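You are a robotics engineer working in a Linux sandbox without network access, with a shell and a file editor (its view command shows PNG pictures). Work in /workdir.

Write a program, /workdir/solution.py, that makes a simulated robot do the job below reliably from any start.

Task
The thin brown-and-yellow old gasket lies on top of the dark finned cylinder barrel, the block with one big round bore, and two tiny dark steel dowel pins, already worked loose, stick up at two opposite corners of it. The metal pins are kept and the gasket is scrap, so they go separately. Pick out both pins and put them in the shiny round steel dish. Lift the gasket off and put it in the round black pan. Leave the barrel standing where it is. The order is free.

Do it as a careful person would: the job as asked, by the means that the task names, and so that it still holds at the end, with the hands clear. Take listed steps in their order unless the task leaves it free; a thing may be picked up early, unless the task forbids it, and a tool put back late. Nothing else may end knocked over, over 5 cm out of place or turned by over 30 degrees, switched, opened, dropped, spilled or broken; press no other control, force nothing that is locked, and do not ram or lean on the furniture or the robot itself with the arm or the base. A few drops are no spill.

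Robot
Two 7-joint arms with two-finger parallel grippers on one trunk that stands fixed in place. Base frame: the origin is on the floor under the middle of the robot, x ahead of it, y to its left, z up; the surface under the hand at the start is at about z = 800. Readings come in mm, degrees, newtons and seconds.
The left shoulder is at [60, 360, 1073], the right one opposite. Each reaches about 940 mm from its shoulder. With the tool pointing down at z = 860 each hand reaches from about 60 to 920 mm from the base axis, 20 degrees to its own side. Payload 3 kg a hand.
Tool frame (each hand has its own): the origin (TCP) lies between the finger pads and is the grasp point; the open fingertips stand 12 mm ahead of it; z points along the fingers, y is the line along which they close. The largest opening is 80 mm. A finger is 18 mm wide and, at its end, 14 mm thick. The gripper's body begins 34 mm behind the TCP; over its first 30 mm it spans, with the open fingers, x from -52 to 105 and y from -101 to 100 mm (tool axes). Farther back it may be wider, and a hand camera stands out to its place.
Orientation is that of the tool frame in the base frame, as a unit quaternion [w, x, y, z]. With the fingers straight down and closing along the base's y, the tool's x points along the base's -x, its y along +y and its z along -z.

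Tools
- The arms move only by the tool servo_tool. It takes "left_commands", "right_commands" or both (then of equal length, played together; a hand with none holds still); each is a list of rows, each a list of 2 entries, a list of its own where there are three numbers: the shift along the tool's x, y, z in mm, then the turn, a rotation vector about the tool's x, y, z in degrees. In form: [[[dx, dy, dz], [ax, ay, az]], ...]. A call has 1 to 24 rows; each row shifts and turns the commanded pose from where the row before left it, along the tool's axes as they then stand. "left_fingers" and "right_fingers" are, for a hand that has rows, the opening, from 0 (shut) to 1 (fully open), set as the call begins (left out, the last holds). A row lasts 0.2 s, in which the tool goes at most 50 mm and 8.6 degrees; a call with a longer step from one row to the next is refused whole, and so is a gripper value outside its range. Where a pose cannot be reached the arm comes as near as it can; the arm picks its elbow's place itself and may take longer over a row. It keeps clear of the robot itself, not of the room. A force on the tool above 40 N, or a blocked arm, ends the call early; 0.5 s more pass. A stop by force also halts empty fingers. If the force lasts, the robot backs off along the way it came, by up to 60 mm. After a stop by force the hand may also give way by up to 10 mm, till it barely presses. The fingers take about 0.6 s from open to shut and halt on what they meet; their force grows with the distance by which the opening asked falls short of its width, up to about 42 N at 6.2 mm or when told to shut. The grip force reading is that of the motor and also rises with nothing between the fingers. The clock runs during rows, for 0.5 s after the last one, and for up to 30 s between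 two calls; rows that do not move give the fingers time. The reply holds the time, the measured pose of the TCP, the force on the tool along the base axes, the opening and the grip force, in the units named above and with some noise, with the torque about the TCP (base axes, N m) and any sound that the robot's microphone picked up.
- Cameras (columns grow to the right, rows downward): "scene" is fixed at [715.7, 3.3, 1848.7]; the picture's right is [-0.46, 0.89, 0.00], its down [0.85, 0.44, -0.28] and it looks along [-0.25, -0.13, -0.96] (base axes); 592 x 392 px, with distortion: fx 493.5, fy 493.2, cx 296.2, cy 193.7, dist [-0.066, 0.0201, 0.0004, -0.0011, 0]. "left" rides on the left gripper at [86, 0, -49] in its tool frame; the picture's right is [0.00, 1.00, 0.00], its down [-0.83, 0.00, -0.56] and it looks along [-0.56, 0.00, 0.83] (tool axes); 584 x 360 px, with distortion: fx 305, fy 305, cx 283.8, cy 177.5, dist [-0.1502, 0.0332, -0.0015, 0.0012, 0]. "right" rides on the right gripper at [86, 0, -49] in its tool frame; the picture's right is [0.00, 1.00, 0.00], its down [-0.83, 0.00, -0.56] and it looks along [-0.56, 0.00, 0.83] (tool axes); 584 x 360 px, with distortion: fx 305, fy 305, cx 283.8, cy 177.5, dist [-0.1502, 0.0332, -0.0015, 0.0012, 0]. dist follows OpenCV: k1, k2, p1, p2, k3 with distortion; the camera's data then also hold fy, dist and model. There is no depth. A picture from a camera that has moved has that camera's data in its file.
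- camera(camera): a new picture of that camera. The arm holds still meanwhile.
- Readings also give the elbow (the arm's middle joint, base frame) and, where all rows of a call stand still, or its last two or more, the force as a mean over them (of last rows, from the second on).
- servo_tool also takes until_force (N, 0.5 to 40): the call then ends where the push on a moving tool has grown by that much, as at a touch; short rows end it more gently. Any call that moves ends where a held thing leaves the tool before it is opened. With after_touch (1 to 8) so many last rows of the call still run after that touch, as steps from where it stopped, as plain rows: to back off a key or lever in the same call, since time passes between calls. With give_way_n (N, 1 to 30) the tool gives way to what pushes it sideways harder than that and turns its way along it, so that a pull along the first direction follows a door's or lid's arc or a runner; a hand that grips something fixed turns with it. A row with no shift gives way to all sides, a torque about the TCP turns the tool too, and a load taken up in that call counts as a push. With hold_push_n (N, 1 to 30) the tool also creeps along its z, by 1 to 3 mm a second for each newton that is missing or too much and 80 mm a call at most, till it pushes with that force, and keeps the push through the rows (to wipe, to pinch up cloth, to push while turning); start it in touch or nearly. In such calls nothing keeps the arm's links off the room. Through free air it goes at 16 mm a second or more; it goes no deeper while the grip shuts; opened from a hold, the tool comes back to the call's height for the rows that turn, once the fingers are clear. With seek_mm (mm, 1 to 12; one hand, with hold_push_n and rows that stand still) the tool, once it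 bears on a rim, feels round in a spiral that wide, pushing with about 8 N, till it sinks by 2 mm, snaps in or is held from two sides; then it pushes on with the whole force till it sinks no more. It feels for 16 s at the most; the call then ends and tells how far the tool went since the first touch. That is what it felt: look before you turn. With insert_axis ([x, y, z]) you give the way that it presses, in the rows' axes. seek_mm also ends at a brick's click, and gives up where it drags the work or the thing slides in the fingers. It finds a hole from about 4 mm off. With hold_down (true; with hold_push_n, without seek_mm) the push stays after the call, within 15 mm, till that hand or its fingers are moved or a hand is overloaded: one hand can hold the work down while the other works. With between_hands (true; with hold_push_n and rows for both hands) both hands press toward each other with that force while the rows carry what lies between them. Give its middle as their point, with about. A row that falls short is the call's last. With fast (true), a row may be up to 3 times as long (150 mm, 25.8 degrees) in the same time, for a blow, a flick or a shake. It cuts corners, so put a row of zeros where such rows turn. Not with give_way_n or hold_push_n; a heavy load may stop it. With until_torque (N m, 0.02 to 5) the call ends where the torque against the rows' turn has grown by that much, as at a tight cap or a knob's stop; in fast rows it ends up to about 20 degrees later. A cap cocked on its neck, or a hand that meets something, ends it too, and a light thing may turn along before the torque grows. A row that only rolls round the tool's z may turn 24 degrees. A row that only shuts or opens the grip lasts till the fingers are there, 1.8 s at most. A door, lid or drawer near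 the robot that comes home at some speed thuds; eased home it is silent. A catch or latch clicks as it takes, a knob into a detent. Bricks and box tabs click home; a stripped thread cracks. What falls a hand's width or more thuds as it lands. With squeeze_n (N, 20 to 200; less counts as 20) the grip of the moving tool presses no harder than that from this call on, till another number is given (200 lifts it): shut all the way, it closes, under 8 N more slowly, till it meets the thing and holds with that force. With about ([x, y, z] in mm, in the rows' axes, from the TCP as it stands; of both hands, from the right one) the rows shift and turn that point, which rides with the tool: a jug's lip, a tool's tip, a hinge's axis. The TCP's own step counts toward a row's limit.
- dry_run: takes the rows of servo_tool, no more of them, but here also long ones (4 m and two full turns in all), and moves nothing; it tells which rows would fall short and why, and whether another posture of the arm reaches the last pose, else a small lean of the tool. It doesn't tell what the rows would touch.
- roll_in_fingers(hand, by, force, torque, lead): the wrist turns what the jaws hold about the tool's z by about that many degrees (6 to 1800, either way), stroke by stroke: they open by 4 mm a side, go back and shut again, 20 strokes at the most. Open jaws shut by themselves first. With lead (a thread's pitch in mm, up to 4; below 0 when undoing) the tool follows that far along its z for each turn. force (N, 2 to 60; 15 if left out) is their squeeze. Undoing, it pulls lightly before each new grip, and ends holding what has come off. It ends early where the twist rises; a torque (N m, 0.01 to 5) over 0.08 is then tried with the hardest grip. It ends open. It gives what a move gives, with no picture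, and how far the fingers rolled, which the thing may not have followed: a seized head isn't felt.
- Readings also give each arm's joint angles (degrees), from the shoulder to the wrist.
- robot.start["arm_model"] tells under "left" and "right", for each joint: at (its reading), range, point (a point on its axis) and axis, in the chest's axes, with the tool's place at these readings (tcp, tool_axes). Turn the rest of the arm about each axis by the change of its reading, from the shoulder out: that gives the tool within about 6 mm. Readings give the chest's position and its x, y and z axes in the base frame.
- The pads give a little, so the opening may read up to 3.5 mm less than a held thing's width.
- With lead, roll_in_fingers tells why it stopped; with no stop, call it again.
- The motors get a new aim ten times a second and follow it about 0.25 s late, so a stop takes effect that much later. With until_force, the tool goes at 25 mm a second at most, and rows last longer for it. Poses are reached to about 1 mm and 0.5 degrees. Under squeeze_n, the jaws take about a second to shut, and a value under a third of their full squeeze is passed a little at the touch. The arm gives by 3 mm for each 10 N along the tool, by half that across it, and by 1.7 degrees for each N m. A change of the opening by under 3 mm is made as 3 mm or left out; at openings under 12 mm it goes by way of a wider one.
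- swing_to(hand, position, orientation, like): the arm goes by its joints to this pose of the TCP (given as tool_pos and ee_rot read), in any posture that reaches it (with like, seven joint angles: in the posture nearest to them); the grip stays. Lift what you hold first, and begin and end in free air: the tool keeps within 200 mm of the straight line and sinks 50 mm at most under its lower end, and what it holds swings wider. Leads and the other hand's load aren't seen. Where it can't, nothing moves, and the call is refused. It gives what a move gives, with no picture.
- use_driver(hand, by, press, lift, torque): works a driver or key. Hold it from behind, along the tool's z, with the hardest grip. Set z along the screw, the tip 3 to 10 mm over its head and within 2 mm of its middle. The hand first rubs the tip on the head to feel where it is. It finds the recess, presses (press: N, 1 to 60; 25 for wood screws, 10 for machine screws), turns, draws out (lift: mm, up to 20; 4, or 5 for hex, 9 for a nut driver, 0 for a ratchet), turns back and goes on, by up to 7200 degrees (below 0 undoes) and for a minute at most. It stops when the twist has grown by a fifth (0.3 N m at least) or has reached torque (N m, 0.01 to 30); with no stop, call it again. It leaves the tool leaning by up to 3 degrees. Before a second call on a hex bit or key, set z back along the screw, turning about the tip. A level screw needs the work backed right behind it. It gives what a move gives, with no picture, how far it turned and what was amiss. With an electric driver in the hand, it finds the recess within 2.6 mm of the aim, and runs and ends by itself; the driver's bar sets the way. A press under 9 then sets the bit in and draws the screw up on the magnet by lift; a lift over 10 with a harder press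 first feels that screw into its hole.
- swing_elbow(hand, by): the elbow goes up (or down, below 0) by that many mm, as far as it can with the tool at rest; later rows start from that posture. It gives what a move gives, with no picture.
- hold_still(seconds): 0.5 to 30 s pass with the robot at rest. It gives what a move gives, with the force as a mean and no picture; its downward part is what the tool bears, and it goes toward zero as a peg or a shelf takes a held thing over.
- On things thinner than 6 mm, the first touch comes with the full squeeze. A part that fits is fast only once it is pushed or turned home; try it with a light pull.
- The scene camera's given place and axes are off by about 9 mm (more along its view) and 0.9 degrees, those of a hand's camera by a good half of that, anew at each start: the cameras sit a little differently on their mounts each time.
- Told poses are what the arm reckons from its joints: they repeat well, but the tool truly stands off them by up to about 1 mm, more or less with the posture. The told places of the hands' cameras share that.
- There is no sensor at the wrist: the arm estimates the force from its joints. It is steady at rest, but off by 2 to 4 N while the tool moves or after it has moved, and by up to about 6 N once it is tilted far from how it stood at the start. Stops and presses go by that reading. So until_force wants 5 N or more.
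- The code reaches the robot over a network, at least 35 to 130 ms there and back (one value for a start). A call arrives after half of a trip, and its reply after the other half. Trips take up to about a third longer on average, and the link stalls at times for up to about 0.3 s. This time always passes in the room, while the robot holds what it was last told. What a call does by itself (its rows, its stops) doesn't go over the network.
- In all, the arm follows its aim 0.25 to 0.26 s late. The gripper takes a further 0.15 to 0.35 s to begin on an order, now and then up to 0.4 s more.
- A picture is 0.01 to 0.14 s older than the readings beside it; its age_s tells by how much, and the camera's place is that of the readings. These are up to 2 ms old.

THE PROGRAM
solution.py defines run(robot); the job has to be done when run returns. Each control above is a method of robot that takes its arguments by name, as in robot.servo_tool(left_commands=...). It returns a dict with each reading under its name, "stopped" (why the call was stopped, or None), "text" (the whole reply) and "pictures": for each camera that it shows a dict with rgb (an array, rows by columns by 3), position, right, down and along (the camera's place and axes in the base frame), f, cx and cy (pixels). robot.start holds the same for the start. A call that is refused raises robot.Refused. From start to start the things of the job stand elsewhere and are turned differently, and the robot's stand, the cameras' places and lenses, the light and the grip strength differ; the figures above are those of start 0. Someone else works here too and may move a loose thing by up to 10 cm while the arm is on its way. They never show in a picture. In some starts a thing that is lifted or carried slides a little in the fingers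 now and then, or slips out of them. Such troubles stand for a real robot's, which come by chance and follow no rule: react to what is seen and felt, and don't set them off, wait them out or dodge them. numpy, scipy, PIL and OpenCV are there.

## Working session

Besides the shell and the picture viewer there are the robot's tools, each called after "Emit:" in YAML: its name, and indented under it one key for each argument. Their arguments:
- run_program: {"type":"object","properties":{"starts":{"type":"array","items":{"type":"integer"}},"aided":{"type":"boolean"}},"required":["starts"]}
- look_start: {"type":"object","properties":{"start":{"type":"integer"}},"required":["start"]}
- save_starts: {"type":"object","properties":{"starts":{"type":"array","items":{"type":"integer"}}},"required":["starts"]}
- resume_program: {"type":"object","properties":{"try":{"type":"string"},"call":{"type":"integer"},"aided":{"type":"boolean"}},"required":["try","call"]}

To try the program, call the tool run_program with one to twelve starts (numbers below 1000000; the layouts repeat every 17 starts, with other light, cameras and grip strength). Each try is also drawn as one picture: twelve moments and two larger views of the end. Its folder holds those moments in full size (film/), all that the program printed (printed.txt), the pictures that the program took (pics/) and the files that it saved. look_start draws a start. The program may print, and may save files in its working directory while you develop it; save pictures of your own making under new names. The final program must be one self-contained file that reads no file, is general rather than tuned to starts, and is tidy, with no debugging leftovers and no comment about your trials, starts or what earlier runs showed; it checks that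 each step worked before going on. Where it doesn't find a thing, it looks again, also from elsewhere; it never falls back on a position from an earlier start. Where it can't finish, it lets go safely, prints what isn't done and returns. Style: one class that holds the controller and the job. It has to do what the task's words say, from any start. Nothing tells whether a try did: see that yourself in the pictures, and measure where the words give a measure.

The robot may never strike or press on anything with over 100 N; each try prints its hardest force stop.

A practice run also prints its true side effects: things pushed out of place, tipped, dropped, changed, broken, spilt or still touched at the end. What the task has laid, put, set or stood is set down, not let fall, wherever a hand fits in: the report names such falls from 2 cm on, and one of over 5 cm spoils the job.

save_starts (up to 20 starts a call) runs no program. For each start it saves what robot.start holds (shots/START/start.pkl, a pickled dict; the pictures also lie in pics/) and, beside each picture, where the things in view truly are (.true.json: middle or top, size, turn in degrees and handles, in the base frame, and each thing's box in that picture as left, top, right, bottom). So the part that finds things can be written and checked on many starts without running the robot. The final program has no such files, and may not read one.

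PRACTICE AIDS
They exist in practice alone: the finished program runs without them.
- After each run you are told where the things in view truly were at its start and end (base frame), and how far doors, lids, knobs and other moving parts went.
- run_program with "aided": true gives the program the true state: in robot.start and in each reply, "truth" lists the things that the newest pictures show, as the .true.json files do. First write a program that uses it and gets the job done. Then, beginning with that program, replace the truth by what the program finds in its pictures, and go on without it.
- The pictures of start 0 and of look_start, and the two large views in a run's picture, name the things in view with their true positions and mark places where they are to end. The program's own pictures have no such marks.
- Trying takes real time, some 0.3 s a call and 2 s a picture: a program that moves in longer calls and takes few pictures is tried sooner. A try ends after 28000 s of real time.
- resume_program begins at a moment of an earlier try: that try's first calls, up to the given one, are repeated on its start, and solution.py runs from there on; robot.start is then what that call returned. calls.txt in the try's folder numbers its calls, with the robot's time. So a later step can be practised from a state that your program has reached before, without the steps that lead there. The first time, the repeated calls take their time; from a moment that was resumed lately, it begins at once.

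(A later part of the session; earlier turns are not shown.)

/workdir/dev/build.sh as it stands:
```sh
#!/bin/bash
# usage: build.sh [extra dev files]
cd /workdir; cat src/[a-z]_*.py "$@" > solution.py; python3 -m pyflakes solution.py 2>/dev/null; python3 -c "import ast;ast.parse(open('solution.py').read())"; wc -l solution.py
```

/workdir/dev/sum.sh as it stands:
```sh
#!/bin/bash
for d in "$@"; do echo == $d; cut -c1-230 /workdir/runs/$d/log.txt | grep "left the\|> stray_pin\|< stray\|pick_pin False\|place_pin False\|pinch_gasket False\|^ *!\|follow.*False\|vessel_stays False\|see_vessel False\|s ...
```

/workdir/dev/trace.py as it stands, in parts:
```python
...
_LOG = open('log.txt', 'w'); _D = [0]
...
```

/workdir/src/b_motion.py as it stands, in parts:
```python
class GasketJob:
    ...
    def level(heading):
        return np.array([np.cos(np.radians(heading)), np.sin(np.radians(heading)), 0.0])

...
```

Emit:
run_program:
  starts: [101,102,103,104,105,106,107,108,109,110,111,112]

```text
start 101: the program ran to its end; ended at 242 s after 192 calls; force stops 0; side effects: none; picture: runs/039_start101/film.png
truly, at the start (base frame, mm): dowel pin middle [645.0, 20.0, 896.0], turned -90.0 degrees; steel parts dish middle [453.0, -293.0, 821.0], turned 65.0 degrees; dowel pin middle [615.0, 80.0, 896.0], turned -90.0 degrees; old head gasket middle [645.0, 44.0, 889.0], turned -90.0 degrees; drain pan middle [524.0, 442.0, 826.0], turned -13.0 degrees; cylinder barrel middle [640.0, 48.0, 844.0], turned -90.0 degrees
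truly, at the end (base frame, mm): dowel pin middle [424.0, -300.0, 821.0], turned -111.0 degrees; steel parts dish middle [453.0, -293.0, 821.0], turned 65.0 degrees; dowel pin middle [456.0, -292.0, 821.0], turned -125.0 degrees; old head gasket middle [528.0, 440.0, 805.0], turned -43.0 degrees; drain pan middle [524.0, 442.0, 826.0], turned -13.0 degrees
Both pins are in the dish.
The gasket is in the pan.

start 102: the program ran to its end; ended at 295 s after 227 calls; force stops 0; side effects: none; picture: runs/039_start102/film.png
truly, at the start (base frame, mm): dowel pin middle [545.0, -30.0, 896.0], turned -90.0 degrees; steel parts dish middle [684.0, -271.0, 821.0], turned -70.0 degrees; dowel pin middle [515.0, 30.0, 896.0], turned -90.0 degrees; old head gasket middle [545.0, -6.0, 889.0], turned -90.0 degrees; drain pan middle [493.0, 160.0, 826.0], turned 96.0 degrees; cylinder barrel middle [540.0, -2.0, 844.0], turned -90.0 degrees; petrol bottle middle [782.0, 79.0, 843.0], turned 149.0 degrees; bottle cap middle [847.0, 188.0, 843.0], turned 149.0 degrees; air filter box middle [684.0, 488.0, 843.0], turned -90.0 degrees
truly, at the end (base frame, mm): dowel pin middle [658.0, -274.0, 821.0], turned -123.0 degrees; steel parts dish middle [684.0, -271.0, 821.0], turned -70.0 degrees; dowel pin middle [685.0, -272.0, 821.0], turned -127.0 degrees; old head gasket middle [496.0, 154.0, 805.0], turned -74.0 degrees; drain pan middle [493.0, 160.0, 826.0], turned 96.0 degrees; air filter box middle [684.0, 488.0, 843.0], turned -90.0 degrees
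Both pins are in the dish.
The gasket is in the pan.

start 103: the program ran to its end; ended at 241 s after 197 calls; force stops 0; side effects: none; picture: runs/039_start103/film.png
truly, at the start (base frame, mm): dowel pin middle [595.0, -80.0, 896.0], turned -90.0 degrees; steel parts dish middle [496.0, -413.0, 821.0], turned -150.0 degrees; dowel pin middle [565.0, -20.0, 896.0], turned -90.0 degrees; old head gasket middle [595.0, -56.0, 889.0], turned -90.0 degrees; drain pan middle [466.0, 173.0, 826.0], turned 120.0 degrees; cylinder barrel middle [590.0, -52.0, 844.0], turned -90.0 degrees; petrol bottle middle [832.0, 29.0, 843.0], turned 149.0 degrees
truly, at the end (base frame, mm): dowel pin middle [468.0, -408.0, 821.0], turned -128.0 degrees; steel parts dish middle [496.0, -413.0, 821.0], turned -150.0 degrees; dowel pin middle [499.0, -412.0, 821.0], turned -128.0 degrees; old head gasket middle [469.0, 167.0, 805.0], turned -78.0 degrees; drain pan middle [466.0, 173.0, 826.0], turned 120.0 degrees; air filter box middle [734.0, 438.0, 843.0], turned -90.0 degrees; pressure plate middle [684.0, 545.0, 812.0], turned -90.0 degrees
Both pins are in the dish.
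The gasket is in the pan.

start 104: the program ran to its end; ended at 241 s after 186 calls; force stops 0; side effects: none; picture: runs/039_start104/film.png
truly, at the start (base frame, mm): dowel pin middle [545.0, 70.0, 896.0], turned -90.0 degrees; steel parts dish middle [764.0, -143.0, 821.0], turned 118.0 degrees; dowel pin middle [515.0, 130.0, 896.0], turned -90.0 degrees; old head gasket middle [545.0, 94.0, 889.0], turned -90.0 degrees; drain pan middle [480.0, 287.0, 826.0], turned 134.0 degrees; cylinder barrel middle [540.0, 98.0, 844.0], turned -90.0 degrees; petrol bottle middle [782.0, 179.0, 843.0], turned 149.0 degrees
truly, at the end (base frame, mm): dowel pin middle [738.0, -152.0, 821.0], turned -118.0 degrees; steel parts dish middle [764.0, -143.0, 821.0], turned 118.0 degrees; dowel pin middle [768.0, -143.0, 821.0], turned -118.0 degrees; old head gasket middle [483.0, 282.0, 805.0], turned -63.0 degrees; drain pan middle [480.0, 287.0, 826.0], turned 134.0 degrees; air filter box middle [684.0, 588.0, 843.0], turned -90.0 degrees
Both pins are in the dish.
The gasket is in the pan.

start 105: the program ran to its end; ended at 262 s after 212 calls; force stops 0; side effects: none; picture: runs/039_start105/film.png
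truly, at the start (base frame, mm): dowel pin middle [695.0, -80.0, 896.0], turned -90.0 degrees; steel parts dish middle [517.0, -349.0, 821.0], turned -68.0 degrees; dowel pin middle [665.0, -20.0, 896.0], turned -90.0 degrees; old head gasket middle [695.0, -56.0, 889.0], turned -90.0 degrees; drain pan middle [595.0, 124.0, 826.0], turned -10.0 degrees; cylinder barrel middle [690.0, -52.0, 844.0], turned -90.0 degrees
truly, at the end (base frame, mm): dowel pin middle [504.0, -375.0, 821.0], turned -141.0 degrees; steel parts dish middle [517.0, -349.0, 821.0], turned -68.0 degrees; dowel pin middle [514.0, -350.0, 821.0], turned -120.0 degrees; old head gasket middle [598.0, 118.0, 805.0], turned -74.0 degrees; drain pan middle [597.0, 123.0, 826.0], turned -10.0 degrees
Both pins are in the dish.
The gasket is in the pan.

start 106: the program ran to its end; ended at 227 s after 185 calls; force stops 0; side effects: none; picture: runs/039_start106/film.png
truly, at the start (base frame, mm): dowel pin middle [495.0, 20.0, 896.0], turned -90.0 degrees; steel parts dish middle [602.0, -268.0, 821.0], turned 116.0 degrees; old head gasket middle [495.0, 44.0, 889.0], turned -90.0 degrees; drain pan middle [444.0, 283.0, 826.0], turned 61.0 degrees; petrol bottle middle [732.0, 129.0, 843.0], turned 149.0 degrees; cylinder barrel middle [490.0, 48.0, 844.0], turned -90.0 degrees; bottle cap middle [797.0, 238.0, 843.0], turned 149.0 degrees; air filter box middle [634.0, 538.0, 843.0], turned -90.0 degrees; pliers middle [820.0, 420.0, 808.0], turned 38.0 degrees; paint brush middle [880.0, -360.0, 808.0], turned 5.0 degrees; scouring pad middle [920.0, -220.0, 805.0]
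truly, at the end (base frame, mm): dowel pin middle [575.0, -272.0, 821.0], turned -126.0 degrees; steel parts dish middle [602.0, -268.0, 821.0], turned 116.0 degrees; dowel pin middle [604.0, -268.0, 821.0], turned -125.0 degrees; old head gasket middle [449.0, 278.0, 805.0], turned -66.0 degrees; drain pan middle [444.0, 283.0, 826.0], turned 61.0 degrees; air filter box middle [634.0, 538.0, 843.0], turned -90.0 degrees; large spanner middle [550.0, 725.0, 804.0], turned 144.0 degrees
Both pins are in the dish.
The gasket is in the pan.

start 107: the program ran to its end; ended at 319 s after 269 calls; force stops 0; side effects: none; picture: runs/039_start107/film.png
truly, at the start (base frame, mm): dowel pin middle [545.0, -80.0, 896.0], turned -90.0 degrees; steel parts dish middle [702.0, -373.0, 821.0], turned 74.0 degrees; dowel pin middle [515.0, -20.0, 896.0], turned -90.0 degrees; old head gasket middle [545.0, -56.0, 889.0], turned -90.0 degrees; drain pan middle [464.0, 414.0, 826.0], turned -136.0 degrees; bottle cap middle [847.0, 138.0, 843.0], turned 149.0 degrees; air filter box middle [684.0, 438.0, 843.0], turned -90.0 degrees; cylinder barrel middle [540.0, -52.0, 844.0], turned -90.0 degrees; petrol bottle middle [782.0, 29.0, 843.0], turned 149.0 degrees; pliers middle [870.0, 320.0, 808.0], turned 38.0 degrees; clutch hub middle [712.0, 540.0, 810.0], turned -90.0 degrees; pressure plate middle [634.0, 545.0, 812.0], turned -90.0 degrees; pipe-handled hammer middle [796.0, 505.0, 813.0], turned -96.0 degrees
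truly, at the end (base frame, mm): dowel pin middle [672.0, -372.0, 818.0], turned -92.0 degrees; steel parts dish middle [702.0, -373.0, 821.0], turned 74.0 degrees; dowel pin middle [704.0, -372.0, 821.0], turned -138.0 degrees; old head gasket middle [468.0, 418.0, 805.0], turned -33.0 degrees; drain pan middle [463.0, 420.0, 826.0], turned -135.0 degrees; air filter box middle [684.0, 438.0, 843.0], turned -90.0 degrees; pressure plate middle [634.0, 545.0, 812.0], turned -90.0 degrees; large spanner middle [600.0, 625.0, 804.0], turned 144.0 degrees; engine bracket middle [605.0, 648.0, 802.0], turned 144.0 degrees
truly, parts that move: engine degreaser bottle trigger turns from 0 (shut) to 20 (open) degrees: -0 at the start, -0 to -0 on the way, -0 at the end
Both pins are in the dish.
The gasket is in the pan.

start 108: the program ran to its end; ended at 250 s after 206 calls; force stops 0; side effects: none; picture: runs/039_start108/film.png
truly, at the start (base frame, mm): dowel pin middle [695.0, -30.0, 896.0], turned -90.0 degrees; steel parts dish middle [867.0, -371.0, 821.0], turned 102.0 degrees; dowel pin middle [665.0, 30.0, 896.0], turned -90.0 degrees; old head gasket middle [695.0, -6.0, 889.0], turned -90.0 degrees; drain pan middle [489.0, 176.0, 826.0], turned 70.0 degrees; cylinder barrel middle [690.0, -2.0, 844.0], turned -90.0 degrees; petrol bottle middle [932.0, 79.0, 843.0], turned 149.0 degrees; air filter box middle [834.0, 488.0, 843.0], turned -90.0 degrees
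truly, at the end (base frame, mm): dowel pin middle [844.0, -371.0, 821.0], turned -121.0 degrees; steel parts dish middle [867.0, -371.0, 821.0], turned 102.0 degrees; dowel pin middle [871.0, -369.0, 821.0], turned -123.0 degrees; old head gasket middle [492.0, 170.0, 805.0], turned -75.0 degrees; drain pan middle [489.0, 176.0, 826.0], turned 70.0 degrees
truly, parts that move: engine degreaser bottle trigger turns from 0 (shut) to 20 (open) degrees: -0 at the start, -0 to -0 on the way, -0 at the end
Both pins are in the dish.
The gasket is in the pan.

start 109: the program ran to its end; ended at 226 s after 182 calls; force stops 0; side effects: none; picture: runs/039_start109/film.png
truly, at the start (base frame, mm): dowel pin middle [645.0, -80.0, 896.0], turned -90.0 degrees; steel parts dish middle [534.0, -230.0, 821.0], turned -5.0 degrees; dowel pin middle [615.0, -20.0, 896.0], turned -90.0 degrees; old head gasket middle [645.0, -56.0, 889.0], turned -90.0 degrees; drain pan middle [471.0, 220.0, 826.0], turned 12.0 degrees; cylinder barrel middle [640.0, -52.0, 844.0], turned -90.0 degrees; air filter box middle [784.0, 438.0, 843.0], turned -90.0 degrees; petrol bottle middle [882.0, 29.0, 843.0], turned 149.0 degrees; bottle cap middle [947.0, 138.0, 843.0], turned 149.0 degrees
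truly, at the end (base frame, mm): dowel pin middle [507.0, -233.0, 821.0], turned -105.0 degrees; steel parts dish middle [534.0, -230.0, 821.0], turned -5.0 degrees; dowel pin middle [536.0, -229.0, 821.0], turned -106.0 degrees; old head gasket middle [473.0, 215.0, 805.0], turned -75.0 degrees; drain pan middle [471.0, 220.0, 826.0], turned 12.0 degrees
Both pins are in the dish.
The gasket is in the pan.

start 110: the program ran to its end; ended at 286 s after 234 calls; force stops 0; side effects: none; picture: runs/039_start110/film.png
truly, at the start (base frame, mm): dowel pin middle [595.0, -30.0, 896.0], turned -90.0 degrees; steel parts dish middle [671.0, -324.0, 821.0], turned 79.0 degrees; dowel pin middle [565.0, 30.0, 896.0], turned -90.0 degrees; old head gasket middle [595.0, -6.0, 889.0], turned -90.0 degrees; drain pan middle [502.0, 372.0, 826.0], turned -73.0 degrees; cylinder barrel middle [590.0, -2.0, 844.0], turned -90.0 degrees; petrol bottle middle [832.0, 79.0, 843.0], turned 149.0 degrees
truly, at the end (base frame, mm): dowel pin middle [643.0, -324.0, 821.0], turned -116.0 degrees; steel parts dish middle [671.0, -324.0, 821.0], turned 79.0 degrees; dowel pin middle [673.0, -323.0, 821.0], turned -115.0 degrees; old head gasket middle [506.0, 369.0, 805.0], turned -51.0 degrees; drain pan middle [502.0, 372.0, 826.0], turned -73.0 degrees; air filter box middle [734.0, 488.0, 843.0], turned -90.0 degrees
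Both pins are in the dish.
The gasket is in the pan.

start 111: the program ran to its end; ended at 257 s after 205 calls; force stops 0; side effects: none; picture: runs/039_start111/film.png
truly, at the start (base frame, mm): dowel pin middle [645.0, -80.0, 896.0], turned -90.0 degrees; steel parts dish middle [797.0, -366.0, 821.0], turned -69.0 degrees; dowel pin middle [615.0, -20.0, 896.0], turned -90.0 degrees; old head gasket middle [645.0, -56.0, 889.0], turned -90.0 degrees; drain pan middle [545.0, 305.0, 826.0], turned 126.0 degrees; cylinder barrel middle [640.0, -52.0, 844.0], turned -90.0 degrees; air filter box middle [784.0, 438.0, 843.0], turned -90.0 degrees; petrol bottle middle [882.0, 29.0, 843.0], turned 149.0 degrees; bottle cap middle [947.0, 138.0, 843.0], turned 149.0 degrees; pliers middle [970.0, 320.0, 808.0], turned 38.0 degrees; pressure plate middle [734.0, 545.0, 812.0], turned -90.0 degrees
truly, at the end (base frame, mm): dowel pin middle [772.0, -365.0, 821.0], turned -121.0 degrees; steel parts dish middle [797.0, -366.0, 821.0], turned -69.0 degrees; dowel pin middle [799.0, -365.0, 821.0], turned -122.0 degrees; old head gasket middle [547.0, 302.0, 805.0], turned -61.0 degrees; drain pan middle [545.0, 305.0, 826.0], turned 126.0 degrees
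Both pins are in the dish.
The gasket is in the pan.

start 112: the program ran to its end; ended at 293 s after 216 calls; force stops 0; side effects: none; picture: runs/039_start112/film.png
truly, at the start (base frame, mm): dowel pin middle [645.0, -130.0, 896.0], turned -90.0 degrees; steel parts dish middle [747.0, -310.0, 821.0], turned 69.0 degrees; dowel pin middle [615.0, -70.0, 896.0], turned -90.0 degrees; old head gasket middle [645.0, -106.0, 889.0], turned -90.0 degrees; drain pan middle [494.0, 119.0, 826.0], turned -52.0 degrees; cylinder barrel middle [640.0, -102.0, 844.0], turned -90.0 degrees
truly, at the end (base frame, mm): dowel pin middle [721.0, -311.0, 821.0], turned -69.0 degrees; steel parts dish middle [747.0, -310.0, 821.0], turned 69.0 degrees; dowel pin middle [751.0, -308.0, 818.0], turned -97.0 degrees; old head gasket middle [498.0, 116.0, 805.0], turned -79.0 degrees; drain pan middle [495.0, 121.0, 826.0], turned -52.0 degrees
Both pins are in the dish.
The gasket is in the pan.
```

```bash
cd /workdir; dev/sum.sh $(cd runs; ls -d 039_*) | grep -v "vessel_stays False" | cut -c1-180
```

```text
== 039_start101
== 039_start102
      follow right ([658.3, -274.0, 834.7],z[0.0, -0.0, -1.0]) 5.00 -> False | t57.8 p[658.1, -274.0, 855.9] F[0.0, -2.4, 1.8] w0.3 the held thing left the tool; t q[6, 27, 2, 115,
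  < place_pin False
    > stray_pin right [658.5, -274.0, 842.9] 3
    < stray_pin None
== 039_start103
== 039_start104
== 039_start105
== 039_start106
== 039_start107
      follow right ([674.0, -371.5, 872.0],z[0.0, -0.0, -1.0]) 14.00 -> False | t56.5 p[545.3, -167.5, 897.8] F[0.0, -0.2, 0.1] w0.0 the held thing left the tool; t q[4, 11, 16, 13
  < place_pin False
    > stray_pin right [545.3, -167.5, 897.8] 3
    < stray_pin (1.01,[542.8, -193.5, 800.0],90)
      follow right ([704.0, -372.0, 872.0],z[0.0, -0.0, -1.0]) 14.00 -> False | t127.8 p[398.6, -168.5, 849.9] F[-0.2, -1.3, -0.4] w0.0  the held thing left the tool;  q[23, 1, 6, 
  < place_pin False
    > stray_pin right [398.6, -168.5, 849.9] 3
    < stray_pin (2.38,[399.1, -165.5, 800.0],None)
      follow right ([704.0, -372.0, 872.0],z[0.0, -0.0, -1.0]) 14.00 -> False | t157.9 p[584.7, -290.8, 851.6] F[0.2, 0.4, -1.0] w0.0  the held thing left the tool;  q[14, 18, -7, 
  < place_pin False
    > stray_pin right [584.7, -290.8, 851.6] 3
    < stray_pin (2.36,[566.7, -279.3, 800.0],None)
== 039_start108
== 039_start109
== 039_start110
      follow right ([672.0, -323.9, 872.0],z[0.0, 0.0, -1.0]) 14.00 -> False | t103.9 p[451.4, -121.3, 849.7] F[-0.5, 2.4, 2.5] w0.0  the held thing left the tool;  q[9, 10, 20, 14
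  < place_pin False
    > stray_pin right [451.4, -121.3, 849.7] 3
    < stray_pin (2.45,[450.9, -120.3, 800.0],None)
== 039_start111
== 039_start112
      follow right ([750.0, -307.8, 872.0],z[0.0, 0.0, -1.0]) 14.00 -> False | t98.2 p[633.0, -277.0, 853.6] F[0.0, 0.0, -0.8] w0.3  the held thing left the tool;  q[4, 24, 4, 121,
  < place_pin False
    > stray_pin right [633.0, -277.0, 853.6] 3
    < stray_pin (0.85,[618.0, -262.5, 800.0],75)
```

```bash
cd /workdir; python3 - <<'E'
import re,glob,numpy as np,ast
for f in sorted(glob.glob('runs/*/log.txt')):
    L=open(f).read().split('\n')
    for i,l in enumerate(L):
        m=re.search(r'find_vessel pic (\w+) \[([-\d.]+), ([-\d.]+), [-\d.]+\] (110|150) -> \[([-\d.]+), ([-\d.]+)',l)
        if m:
            d=np.hypot(float(m[2])-float(m[5]),float(m[3])-float(m[6]))
            if d>25: print(f,i,m[1],m[4],round(d))
src=''.join(open(f).read() for f in sorted(glob.glob('src/[a-z]_*.py')))
t=ast.parse(src)
names=[n.name for n in ast.walk(t) if isinstance(n,ast.FunctionDef)]
names+=[x.id for n in t.body if isinstance(n,ast.Assign) for tt in n.targets for x in ast.walk(tt) if isinstance(x,ast.Name)]
names+=[a.asname or a.name for n in t.body if isinstance(n,(ast.Import,ast.ImportFrom)) for a in n.names]
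print([n for n in names if len(re.findall(r'\b'+n+r'\b',src))<2])
for fn in ast.walk(t):
    if isinstance(fn,ast.FunctionDef):
        st={n.id for n in ast.walk(fn) if isinstance(n,ast.Name) and isinstance(n.ctx,ast.Store)}|{a.arg for a in fn.args.args}
        ld={n.id for n in ast.walk(fn) if isinstance(n,ast.Name) and isinstance(n.ctx,ast.Load)}
        if st-ld-{'_'}: print(fn.name,st-ld-{'_'})
E
ls dev
```

```text
['__init__']
attempt {'self'}
base.py
build.sh
drops.py
e1.py
e10.py
e11.py
e12.py
e13.py
e14.py
e15.py
e16.py
e2.py
e3.py
e4.py
e5.py
e6.py
e7.py
e8.py
e9.py
ed.py
fused.npy
gdrops.py
geo.py
gm.py
k2.py
k3.py
kin.py
m0.npy
m0.png
m12.png
m16.png
m4.png
m8.png
mont.py
mounts.pkl
rows.pkl
s1.py
sum.sh
t1.py
t2.py
t3.py
trace.py
truth.py
v.png
v1.py
v2.py
v3.py
v4.py
v5.py
v6.py
vt.py
```

```bash
cd /workdir; ls runs/039_start107 | grep -v snap; ls runs | wc -l; head -c 600 runs/039_start107/calls.txt; python3 - <<'E'
import re,glob,numpy as np
n=0
for f in sorted(glob.glob('runs/*/log.txt')):
    L=open(f).read().split('\n')
    c=[np.array(eval(m[1])) for l in L for m in [re.search(r'calibrate  -> \((\[[^\]]*\])',l)] if m]
    if c:
        n+=1
        d=np.ptp(np.array(c)[:,:2],axis=0).max()
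        if d>6: print(f,round(d))
    for i,l in enumerate(L):
        if 'pick_pin False' in l: print('   miss',f,[x.strip()[:60] for x in L[max(i-14,0):i] if '> pick_pin' in x],[x.strip()[:60] for x in L[i:i+70] if '> pick_pin' in x][:1])
print(n)
E
```

```text
calls.txt
film
film.png
log.txt
pics
printed.txt
solution.py
146
1 0.1 s dry_run
2 3.4 s servo_tool
3 3.5 s dry_run
4 6.0 s servo_tool
5 6.8 s servo_tool
6 6.8 s camera
7 7.0 s dry_run
8 10.3 s servo_tool
9 11.1 s servo_tool
10 11.1 s camera
11 11.4 s dry_run
12 14.7 s servo_tool
13 15.5 s servo_tool
14 15.5 s camera
15 15.7 s dry_run
16 19.0 s servo_tool
17 19.8 s servo_tool
18 19.8 s camera
19 20.0 s dry_run
20 22.5 s servo_tool
21 22.6 s dry_run
22 25.1 s servo_tool
23 25.9 s servo_tool
24 25.9 s camera
25 26.1 s dry_run
26 28.6 s servo_tool
27 29.4 s servo_tool
28 29.4 s camera
29 29.5 s dry_run
30 31.4 s servo_tool
31 31.5 s dry_run
32 34.8 s servo_too   miss runs/016_start1/log.txt ['> pick_pin right [564.4, -20.4, 889.2] None'] ['> pick_pin right [564.4, -20.3, 888.1] None']
   miss runs/016_start1/log.txt ['> pick_pin right [564.4, -20.3, 888.1] None'] []
   miss runs/016_start1/log.txt ['> pick_pin right [620.4, -85.0, 888.6] 0'] []
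   miss runs/016_start1/log.txt ['> pick_pin right [620.5, -85.0, 888.5] 0'] []
   miss runs/016_start1/log.txt ['> pick_pin right [620.2, -16.3, 889.0] 0'] []
   miss runs/016_start1/log.txt ['> pick_pin right [619.7, -18.4, 889.2] 0'] []
   miss runs/017_start14/log.txt ['> pick_pin right [536.5, -58.9, 800.0] None'] ['> pick_pin right [443.0, -46.9, 800.0] None']
runs/017_start6/log.txt 31
   miss runs/019_start35/log.txt ['> pick_pin right [519.2, 0.5, 800.0] 90'] ['> pick_pin right [519.7, 0.0, 800.0] 90']
   miss runs/019_start35/log.txt ['> pick_pin right [519.7, 0.0, 800.0] 90'] []
   miss runs/019_start35/log.txt ['> pick_pin right [622.3, -84.7, 890.1] 0'] []
   miss runs/019_start35/log.txt ['> pick_pin right [620.4, -85.2, 889.7] 0'] []
   miss runs/019_start35/log.txt ['> pick_pin right [620.2, -16.8, 889.5] 15'] []
   miss runs/019_start35/log.txt ['> pick_pin right [619.4, -17.3, 889.8] 15'] []
   miss runs/023_start0/log.txt ['> pick_pin right [565.5, -66.1, 800.0] 135'] ['> pick_pin right [565.5, -65.6, 800.0] 135']
   miss runs/023_start0/log.txt ['> pick_pin right [565.5, -65.6, 800.0] 135'] ['> pick_pin right [515.4, 29.4, 890.3] None']
   miss runs/023_start0/log.txt ['> pick_pin right [474.7, 22.4, 800.0] 15'] ['> pick_pin right [474.7, 22.4, 800.0] 15']
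   miss runs/023_start0/log.txt ['> pick_pin right [474.7, 22.4, 800.0] 15'] []
   miss runs/023_start0/log.txt ['> pick_pin right [571.2, -35.4, 891.9] 0'] ['> pick_pin right [571.9, -35.6, 890.3] 0']
   miss runs/023_start0/log.txt ['> pick_pin right [571.9, -35.6, 890.3] 0'] ['> pick_pin right [572.0, 33.6, 889.3] 0']
   miss runs/023_start0/log.txt ['> pick_pin right [572.0, 33.6, 889.3] 0'] ['> pick_pin right [572.1, 33.2, 888.9] 0']
   miss runs/023_start0/log.txt ['> pick_pin right [572.1, 33.2, 888.9] 0'] []
   miss runs/023_start12/log.txt ['> pick_pin right [468.4, 34.5, 800.0] 165'] ['> pick_pin right [468.4, 34.5, 800.0] 165']
   miss runs/023_start12/log.txt ['> pick_pin right [468.4, 34.5, 800.0] 165'] ['> pick_pin right [514.8, 30.3, 890.1] None']
   miss runs/023_start12/log.txt ['> pick_pin right [612.7, -3.7, 800.0] 0'] ['> pick_pin right [612.2, -4.7, 800.0] 0']
   miss runs/023_start12/log.txt ['> pick_pin right [571.0, -32.2, 890.1] 0'] ['> pick_pin right [571.5, -34.7, 889.1] 0']
   miss runs/023_start12/log.txt ['> pick_pin right [571.5, -34.7, 889.1] 0'] ['> pick_pin right [571.9, 33.9, 888.9] 0']
   miss runs/023_start12/log.txt ['> pick_pin right [571.9, 33.9, 888.9] 0'] ['> pick_pin right [571.6, 34.1, 888.8] 0']
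   miss runs/023_start12/log.txt ['> pick_pin right [571.6, 34.1, 888.8] 0'] []
runs/023_start2/log.txt 6
   miss runs/023_start2/log.txt ['> pick_pin right [705.8, -86.3, 800.0] 120'] ['> pick_pin right [514.9, 129.3, 890.5] None']
   miss runs/023_start2/log.txt ['> pick_pin right [475.3, 86.0, 800.0] None'] ['> pick_pin right [474.8, 86.0, 800.0] None']
   miss runs/023_start2/log.txt ['> pick_pin right [474.8, 86.0, 800.0] None'] []
   miss runs/023_start2/log.txt ['> pick_pin right [692.6, -189.0, 800.0] 0'] ['> pick_pin right [829.3, -319.3, 800.0] None']
   miss runs/023_start2/log.txt ['> pick_pin right [829.3, -319.3, 800.0] None'] ['> pick_pin right [830.8, -322.3, 800.0] None']
   miss runs/023_start2/log.txt ['> pick_pin right [830.8, -322.3, 800.0] None'] []
   miss runs/023_start2/log.txt ['> pick_pin right [571.4, 64.7, 891.0] 0'] ['> pick_pin right [571.6, 67.2, 890.6] 0']
   miss runs/023_start2/log.txt ['> pick_pin right [571.6, 67.2, 890.6] 0'] []
   miss runs/024_start50/log.txt ['> pick_pin right [506.4, 73.9, 800.0] 150'] ['> pick_pin right [509.4, 163.9, 800.0] 150']
   miss runs/037_start86/log.txt ['> pick_pin right [459.9, -76.8, 800.0] 75'] ['> pick_pin right [506.9, -124.8, 800.0] 75']
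96
```

```bash
cd /workdir; cat > dev/moved.py <<'E'


# ---- dev: falsify the remembered vessel place, as if it had been moved
def _inject(method, name):
    fn = getattr(GasketJob, method)
    def w(self, *a):
        key = '_moved_' + name
        if not hasattr(self, key):
            setattr(self, key, True)
            rng = np.random.default_rng(int(self.robot.start['pictures']['left']['rgb'].sum()) + len(name))
            off = rng.uniform(60, 100) * self.level(rng.uniform(0, 360))
            self.vessels[name] = self.vessels[name] + off
            print('INJECT', name, np.round(off))
            _LOG.write(f'INJECT {name} {np.round(off)}\n')
        return fn(self, *a)
    setattr(GasketJob, method, w)
_inject('place_pin', 'dish'); _inject('lay_gasket', 'pan')
E
dev/build.sh dev/trace.py dev/moved.py
```

```text
1198 solution.py
```

Emit:
run_program:
  starts: [113,114,115,116,117,118,119,120]

```text
start 113: the program ran to its end; ended at 250 s after 207 calls; force stops 0; side effects: none; picture: runs/040_start113/film.png
truly, at the start (base frame, mm): dowel pin middle [695.0, -30.0, 896.0], turned -90.0 degrees; steel parts dish middle [753.0, -289.0, 821.0], turned 167.0 degrees; dowel pin middle [665.0, 30.0, 896.0], turned -90.0 degrees; old head gasket middle [695.0, -6.0, 889.0], turned -90.0 degrees; drain pan middle [519.0, 220.0, 826.0], turned 129.0 degrees; cylinder barrel middle [690.0, -2.0, 844.0], turned -90.0 degrees
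truly, at the end (base frame, mm): dowel pin middle [727.0, -292.0, 821.0], turned -116.0 degrees; steel parts dish middle [753.0, -289.0, 821.0], turned 167.0 degrees; dowel pin middle [757.0, -288.0, 821.0], turned -115.0 degrees; old head gasket middle [523.0, 215.0, 805.0], turned -70.0 degrees; drain pan middle [519.0, 221.0, 826.0], turned 129.0 degrees
INJECT dish [-50. -54.   0.]
Both pins are in the dish.
INJECT pan [-42. -45.   0.]
The gasket is in the pan.

start 114: the program ran to its end; ended at 308 s after 288 calls; force stops 0; side effects: none; picture: runs/040_start114/film.png
truly, at the start (base frame, mm): dowel pin middle [545.0, -30.0, 896.0], turned -90.0 degrees; steel parts dish middle [392.0, -216.0, 821.0], turned -64.0 degrees; dowel pin middle [515.0, 30.0, 896.0], turned -90.0 degrees; old head gasket middle [545.0, -6.0, 889.0], turned -90.0 degrees; drain pan middle [490.0, 198.0, 826.0], turned 140.0 degrees; cylinder barrel middle [540.0, -2.0, 844.0], turned -90.0 degrees; air filter box middle [684.0, 488.0, 843.0], turned -90.0 degrees; bottle cap middle [847.0, 188.0, 843.0], turned 149.0 degrees; petrol bottle middle [782.0, 79.0, 843.0], turned 149.0 degrees; pliers middle [870.0, 370.0, 808.0], turned 38.0 degrees; pressure plate middle [634.0, 595.0, 812.0], turned -90.0 degrees
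truly, at the end (base frame, mm): dowel pin middle [332.0, -208.0, 821.0], turned -108.0 degrees; steel parts dish middle [353.0, -238.0, 821.0], turned -55.0 degrees; dowel pin middle [381.0, -227.0, 821.0], turned -113.0 degrees; old head gasket middle [493.0, 197.0, 805.0], turned -71.0 degrees; drain pan middle [491.0, 200.0, 826.0], turned 140.0 degrees; air filter box middle [684.0, 488.0, 843.0], turned -90.0 degrees
INJECT dish [-88.   7.   0.]
Both pins are in the dish.
INJECT pan [-34. -86.   0.]
The gasket is in the pan.

start 115: the program ran to its end; ended at 264 s after 212 calls; force stops 0; side effects: none; picture: runs/040_start115/film.png
truly, at the start (base frame, mm): dowel pin middle [545.0, 20.0, 896.0], turned -90.0 degrees; steel parts dish middle [492.0, -384.0, 821.0], turned -131.0 degrees; dowel pin middle [515.0, 80.0, 896.0], turned -90.0 degrees; old head gasket middle [545.0, 44.0, 889.0], turned -90.0 degrees; drain pan middle [395.0, 318.0, 826.0], turned -150.0 degrees; cylinder barrel middle [540.0, 48.0, 844.0], turned -90.0 degrees
truly, at the end (base frame, mm): dowel pin middle [465.0, -381.0, 821.0], turned -138.0 degrees; steel parts dish middle [492.0, -384.0, 821.0], turned -131.0 degrees; dowel pin middle [494.0, -383.0, 821.0], turned -138.0 degrees; old head gasket middle [399.0, 316.0, 805.0], turned -28.0 degrees; drain pan middle [395.0, 318.0, 826.0], turned -150.0 degrees; air filter box middle [684.0, 538.0, 843.0], turned -90.0 degrees; pressure plate middle [634.0, 645.0, 812.0], turned -90.0 degrees
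INJECT dish [-73. -12.   0.]
Both pins are in the dish.
INJECT pan [ 41. -51.   0.]
The gasket is in the pan.

start 116: the program ran to its end; ended at 461 s after 349 calls; force stops 0; side effects: none; picture: runs/040_start116/film.png
truly, at the start (base frame, mm): dowel pin middle [645.0, -30.0, 896.0], turned -90.0 degrees; steel parts dish middle [614.0, -366.0, 821.0], turned 0.0 degrees; dowel pin middle [615.0, 30.0, 896.0], turned -90.0 degrees; old head gasket middle [645.0, -6.0, 889.0], turned -90.0 degrees; drain pan middle [435.0, 287.0, 826.0], turned 172.0 degrees; cylinder barrel middle [640.0, -2.0, 844.0], turned -90.0 degrees; petrol bottle middle [882.0, 79.0, 843.0], turned 149.0 degrees
truly, at the end (base frame, mm): dowel pin middle [588.0, -365.0, 818.0], turned -163.0 degrees; steel parts dish middle [614.0, -366.0, 821.0], turned 0.0 degrees; dowel pin middle [615.0, -364.0, 818.0], turned -90.0 degrees; old head gasket middle [439.0, 283.0, 805.0], turned -64.0 degrees; drain pan middle [436.0, 287.0, 826.0], turned 172.0 degrees
INJECT dish [-80. -37.   0.]
Both pins are in the dish.
INJECT pan [70.  3.  0.]
The gasket is in the pan.

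start 117: the program ran to its end; ended at 257 s after 207 calls; force stops 0; side effects: none; picture: runs/040_start117/film.png
truly, at the start (base frame, mm): dowel pin middle [645.0, -30.0, 896.0], turned -90.0 degrees; steel parts dish middle [456.0, -62.0, 821.0], turned -85.0 degrees; dowel pin middle [615.0, 30.0, 896.0], turned -90.0 degrees; old head gasket middle [645.0, -6.0, 889.0], turned -90.0 degrees; drain pan middle [511.0, 239.0, 826.0], turned 69.0 degrees; cylinder barrel middle [640.0, -2.0, 844.0], turned -90.0 degrees
truly, at the end (base frame, mm): dowel pin middle [431.0, -75.0, 821.0], turned -83.0 degrees; steel parts dish middle [454.0, -60.0, 821.0], turned -87.0 degrees; dowel pin middle [454.0, -59.0, 821.0], turned -84.0 degrees; old head gasket middle [513.0, 232.0, 805.0], turned -77.0 degrees; drain pan middle [511.0, 239.0, 826.0], turned 69.0 degrees
INJECT dish [76. 39.  0.]
Both pins are in the dish.
INJECT pan [-72. -60.   0.]
The gasket is in the pan.

start 118: the program ran to its end; ended at 284 s after 225 calls; force stops 0; side effects: none; picture: runs/040_start118/film.png
truly, at the start (base frame, mm): dowel pin middle [645.0, 20.0, 896.0], turned -90.0 degrees; steel parts dish middle [453.0, -293.0, 821.0], turned 65.0 degrees; dowel pin middle [615.0, 80.0, 896.0], turned -90.0 degrees; old head gasket middle [645.0, 44.0, 889.0], turned -90.0 degrees; drain pan middle [524.0, 442.0, 826.0], turned -13.0 degrees; cylinder barrel middle [640.0, 48.0, 844.0], turned -90.0 degrees
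truly, at the end (base frame, mm): dowel pin middle [425.0, -298.0, 821.0], turned -129.0 degrees; steel parts dish middle [453.0, -293.0, 821.0], turned 65.0 degrees; dowel pin middle [456.0, -263.0, 821.0], turned -124.0 degrees; old head gasket middle [528.0, 441.0, 805.0], turned -37.0 degrees; drain pan middle [524.0, 443.0, 826.0], turned -13.0 degrees
INJECT dish [ 70. -40.   0.]
Both pins are in the dish.
INJECT pan [60. 26.  0.]
The gasket is in the pan.

start 119: the program ran to its end; ended at 267 s after 218 calls; force stops 0; side effects: none; picture: runs/040_start119/film.png
truly, at the start (base frame, mm): dowel pin middle [545.0, -30.0, 896.0], turned -90.0 degrees; steel parts dish middle [684.0, -271.0, 821.0], turned -70.0 degrees; dowel pin middle [515.0, 30.0, 896.0], turned -90.0 degrees; old head gasket middle [545.0, -6.0, 889.0], turned -90.0 degrees; drain pan middle [493.0, 160.0, 826.0], turned 96.0 degrees; cylinder barrel middle [540.0, -2.0, 844.0], turned -90.0 degrees; petrol bottle middle [782.0, 79.0, 843.0], turned 149.0 degrees; bottle cap middle [847.0, 188.0, 843.0], turned 149.0 degrees; air filter box middle [684.0, 488.0, 843.0], turned -90.0 degrees; pliers middle [870.0, 370.0, 808.0], turned 38.0 degrees
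truly, at the end (base frame, mm): dowel pin middle [657.0, -275.0, 821.0], turned -112.0 degrees; steel parts dish middle [684.0, -271.0, 821.0], turned -70.0 degrees; dowel pin middle [686.0, -270.0, 821.0], turned -127.0 degrees; old head gasket middle [498.0, 157.0, 805.0], turned -76.0 degrees; drain pan middle [495.0, 163.0, 826.0], turned 96.0 degrees; air filter box middle [684.0, 488.0, 843.0], turned -90.0 degrees
INJECT dish [49. 61.  0.]
Both pins are in the dish.
INJECT pan [ 76. -25.   0.]
The gasket is in the pan.

start 120: the program ran to its end; ended at 291 s after 236 calls; force stops 0; side effects: none; picture: runs/040_start120/film.png
truly, at the start (base frame, mm): dowel pin middle [595.0, -80.0, 896.0], turned -90.0 degrees; steel parts dish middle [496.0, -413.0, 821.0], turned -150.0 degrees; dowel pin middle [565.0, -20.0, 896.0], turned -90.0 degrees; old head gasket middle [595.0, -56.0, 889.0], turned -90.0 degrees; drain pan middle [466.0, 173.0, 826.0], turned 120.0 degrees; cylinder barrel middle [590.0, -52.0, 844.0], turned -90.0 degrees; petrol bottle middle [832.0, 29.0, 843.0], turned 149.0 degrees; air filter box middle [734.0, 438.0, 843.0], turned -90.0 degrees; bottle cap middle [897.0, 138.0, 843.0], turned 149.0 degrees
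truly, at the end (base frame, mm): dowel pin middle [459.0, -422.0, 821.0], turned -130.0 degrees; steel parts dish middle [487.0, -426.0, 821.0], turned -154.0 degrees; dowel pin middle [488.0, -426.0, 821.0], turned -113.0 degrees; old head gasket middle [470.0, 168.0, 805.0], turned -77.0 degrees; drain pan middle [467.0, 174.0, 826.0], turned 120.0 degrees; air filter box middle [734.0, 438.0, 843.0], turned -90.0 degrees; pressure plate middle [684.0, 545.0, 812.0], turned -90.0 degrees
INJECT dish [ 53. -73.   0.]
Both pins are in the dish.
INJECT pan [-34. -68.   0.]
The gasket is in the pan.
```

```bash
cd /workdir; for s in 114 120; do echo == $s; sed -n '/INJECT dish/,/place_pin True/p' runs/040_start$s/log.txt | grep -v picture | cut -c1-170 | head -32; done; dev/sum.sh 040_start116 040_start114 | cut -c1-150
```

```text
== 114
INJECT dish [-88.   7.   0.]
  > place_pin right
    > dish_pose right ()
    < dish_pose ([286.2, -225.5, 826.7],z[0.0, 0.0, -1.0])
    > carry_pin right ([286.2, -225.5, 826.7],z[0.0, 0.0, -1.0])
      follow right ([286.2, -225.5, 872.0],z[0.0, 0.0, -1.0]) 14.00 -> False | t51.3 p[317.1, -213.4, 858.0] F[0.8, 0.8, 0.0] w0.0 the held thing left the tool; t q[0, -1
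    < carry_pin False
  < place_pin False
  > take_next_pin right True
    > stray_pin right [317.1, -213.4, 858.0] 3
      follow right ([302.0, -224.0, 985.4],z[-0.21, -0.15, -0.97]) -> True | t53.3 p[301.5, -223.5, 985.6] F[-2.0, 0.0, -0.3] w80.0  q[0, -38, 31, 161, 16, 69, -20]
      find_pins (pic) [317.1, -213.4, 858.0] 800.00 130 -> ((1.32,[209.6, -242.9, 800.0],None),(1.21,[211.1, -155.4, 800.0],None),(1.11,[202.1, -173.4, 800.0],30),(1.09,[
      reaches right ([220.1, -255.5, 930.1],z[-0.24, 0.29, -0.93]) -> False
      reaches right ([175.4, -242.9, 927.7],z[0.0, 0.0, -1.0]) -> False
      reaches right ([203.7, -276.5, 927.7],z[0.0, 0.0, -1.0]) -> False
      follow right ([210.4, -242.3, 929.6],z[-0.21, -0.15, -0.97]) -> True | t57.4 p[210.4, -242.5, 929.2] F[-0.9, 0.6, -0.5] w80.0  q[-17, -92, 70, 173, 60, 104, -48]
      reaches right ([183.4, -220.9, 927.7],z[0.0, -0.0, -1.0]) -> False
      reaches right ([145.6, -296.6, 929.6],z[0.2, 0.17, -0.97]) -> False
      reaches right ([103.7, -242.9, 930.0],z[0.34, 0.0, -0.94]) -> False
      reaches right ([128.5, -174.8, 930.0],z[0.26, -0.22, -0.94]) -> False
      > swing right ([420.0, -470.0, 1150.0],z[0.0, 0.0, -1.0]) (0,-20,0,..7,0)
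        follow right ([210.4, -242.4, 1080.0],z[-0.21, -0.14, -0.97]) 30.00 -> False | t59.1 p[210.4, -242.9, 945.9] F[-1.3, 0.2, -0.4] w80.0  q[-17, -90, 65, 173, 54, 10
      < swing True | t62.4 p[420.2, -470.0, 1150.2] F[0.2, -0.9, 0.6] w80.0  q[11, -36, -23, 138, -13, 76, -23]
      reaches right ([220.1, -255.5, 930.1],z[-0.24, 0.29, -0.93]) -> False
      reaches right ([175.4, -242.9, 927.7],z[0.0, 0.0, -1.0]) -> False
      reaches right ([203.7, -276.5, 927.7],z[0.0, 0.0, -1.0]) -> False
      follow right ([210.4, -242.3, 929.6],z[-0.21, -0.15, -0.97]) -> True | t67.0 p[210.7, -243.6, 929.0] F[-1.0, -0.6, 0.5] w80.0  q[-17, -91, 70, 173, 59, 103, -48]
      reaches right ([183.4, -220.9, 927.7],z[0.0, -0.0, -1.0]) -> False
      reaches right ([145.6, -296.6, 929.6],z[0.2, 0.17, -0.97]) -> False
      reaches right ([103.7, -242.9, 930.0],z[0.34, 0.0, -0.94]) -> False
      reaches right ([128.5, -174.8, 930.0],z[0.26, -0.22, -0.94]) -> False
      find_pins (pic) [209.6, -242.9, 800.0] 800.00 20 -> ((0.47,[199.1, -262.9, 800.0],30),(0.41,[226.1, -261.9, 800.0],None)) cpu0.1
== 120
INJECT dish [ 53. -73.   0.]
  > place_pin right
    > dish_pose right ()
    < dish_pose ([519.4, -476.3, 826.7],z[0.0, -0.0, -1.0])
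    > carry_pin right ([519.4, -476.3, 826.7],z[0.0, -0.0, -1.0])
      follow right ([519.4, -476.3, 872.0],z[0.0, -0.0, -1.0]) 14.00 -> True | t54.2 p[520.2, -476.1, 874.8] F[-1.0, 2.5, -1.1] w7.8  q[-6, 8, -7, 142, 2, 29, -1]
    < carry_pin True
    > vessel_stays right dish
      find_vessel pic dish [546.6, -483.2, 841.0] 110 -> None cpu0.0
      > see_vessel right dish z[-0.0, -0.0, -1.0]
        follow right ([494.0, -469.8, 998.8],z[-0.0, -0.0, -1.0]) -> True | t57.1 p[493.7, -469.5, 998.5] F[-0.6, 0.6, 0.3] w7.8  q[-6, -11, -7, 143, -2, 48, 1]
        find_vessel pic dish [546.6, -483.2, 841.0] 150 -> [486.6, -425.2, 841.0] cpu0.0
      < see_vessel True
    < vessel_stays False
    > dish_pose right ()
    < dish_pose ([458.9, -420.9, 826.7],z[0.0, -0.0, -1.0])
    > carry_pin right ([458.9, -420.9, 826.7],z[0.0, -0.0, -1.0])
      follow right ([458.9, -420.9, 872.0],z[0.0, -0.0, -1.0]) 14.00 -> True | t61.7 p[458.0, -421.3, 871.5] F[0.7, 0.6, -0.3] w7.8  q[-3, -1, -5, 155, 0, 25, 0]
    < carry_pin True
    > vessel_stays right dish
      find_vessel pic dish [486.6, -425.2, 841.0] 110 -> [486.6, -425.2, 841.0] cpu0.0
      find_vessel pic dish [486.6, -425.2, 841.0] 110 -> [486.6, -425.2, 841.0] cpu0.0
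    < vessel_stays True
    > lower right [458.9, -420.9, 829.7] 9
      follow right ([458.9, -420.9, 834.7],z[-0.0, -0.0, -1.0]) 5.00 -> True | t67.0 p[459.3, -421.1, 834.9] F[-1.1, 1.2, -0.5] w7.8  q[-3, 5, -5, 155, 1, 18, 0]
      follow right ([458.9, -420.9, 820.7],z[-0.0, -0.0, -1.0]) 1.50 -> False | t68.7 p[459.2, -421.3, 829.5] F[-1.6, 2.7, 0.3] w7.8 the force on the tool changed b q[-3,
      follow right ([459.2, -421.3, 832.0],z[-0.0, -0.0, -1.0]) 15.00 -> True | t69.4 p[459.0, -421.3, 831.3] F[-0.3, 0.9, -0.1] w7.8  q[-3, 6, -5, 155, 1, 18, 0]
    < lower (True,-0.20)
    grip right 26.00 -> None | t71.2 p[459.0, -421.2, 831.3] F[-0.2, 0.9, -0.1] w25.5 
    follow right ([459.0, -421.2, 876.3],z[-0.0, -0.0, -1.0]) 15.00 -> True | t72.3 p[459.9, -420.9, 876.7] F[-0.8, 0.3, -1.8] w25.5  q[-3, -1, -5, 155, 0, 26, 0]
  < place_pin True
== 040_start116
        follow right ([471.7, -398.6, 998.8],z[-0.0, -0.01, -1.0]) -> False | t69.9 p[484.5, -400.9, 939.2] F[0.6, 0.7, 0.4] w0.0 the held thing left 
    < vessel_stays False
  < place_pin False
    > stray_pin right [438.1, -394.8, 1048.1] 3
    < stray_pin (1.47,[522.1, -438.8, 800.0],165)
      follow right ([615.7, -364.7, 872.0],z[0.0, -0.0, -1.0]) 14.00 -> False | t152.2 p[524.6, 28.7, 897.4] F[1.5, 0.7, 0.1] w0.8 the held thing left
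  < place_pin False
    > stray_pin right [524.6, 28.7, 897.4] 3
    < stray_pin (2.55,[541.1, 28.7, 800.0],None)
      follow right ([615.7, -364.7, 872.0],z[0.0, -0.0, -1.0]) 14.00 -> False | t185.7 p[511.7, -164.9, 849.4] F[0.0, 1.6, 1.1] w0.8  the held thing l
  < place_pin False
    > stray_pin right [511.7, -164.9, 849.4] 3
    < stray_pin (2.55,[500.7, -145.9, 800.0],None)
    < pick_pin False
    > stray_pin right [511.7, -164.9, 849.4] 3
    < stray_pin (2.59,[489.2, -75.4, 800.0],None)
      follow right ([615.7, -364.7, 872.0],z[0.0, -0.0, -1.0]) 14.00 -> False | t257.9 p[499.7, -100.3, 850.1] F[-0.1, 0.8, 1.6] w2.3 the held thing l
  < place_pin False
    > stray_pin right [499.7, -100.3, 850.1] 3
    < stray_pin (1.25,[502.7, -71.8, 800.0],30)
    < vessel_stays False
== 040_start114
      follow right ([286.2, -225.5, 872.0],z[0.0, 0.0, -1.0]) 14.00 -> False | t51.3 p[317.1, -213.4, 858.0] F[0.8, 0.8, 0.0] w0.0 the held thing left
  < place_pin False
    > stray_pin right [317.1, -213.4, 858.0] 3
        follow right ([210.4, -242.4, 1080.0],z[-0.21, -0.14, -0.97]) 30.00 -> False | t59.1 p[210.4, -242.9, 945.9] F[-1.3, 0.2, -0.4] w80.0  q[-17, 
    < stray_pin None
      follow right ([382.0, -225.7, 872.0],z[0.0, 0.0, -1.0]) 14.00 -> False | t135.4 p[393.8, -59.5, 849.9] F[-1.2, -0.2, -0.6] w0.0  the held thing 
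  < place_pin False
    > stray_pin right [393.8, -59.5, 849.9] 3
    < stray_pin (2.51,[396.8, -39.0, 800.0],None)
    < vessel_stays False
```

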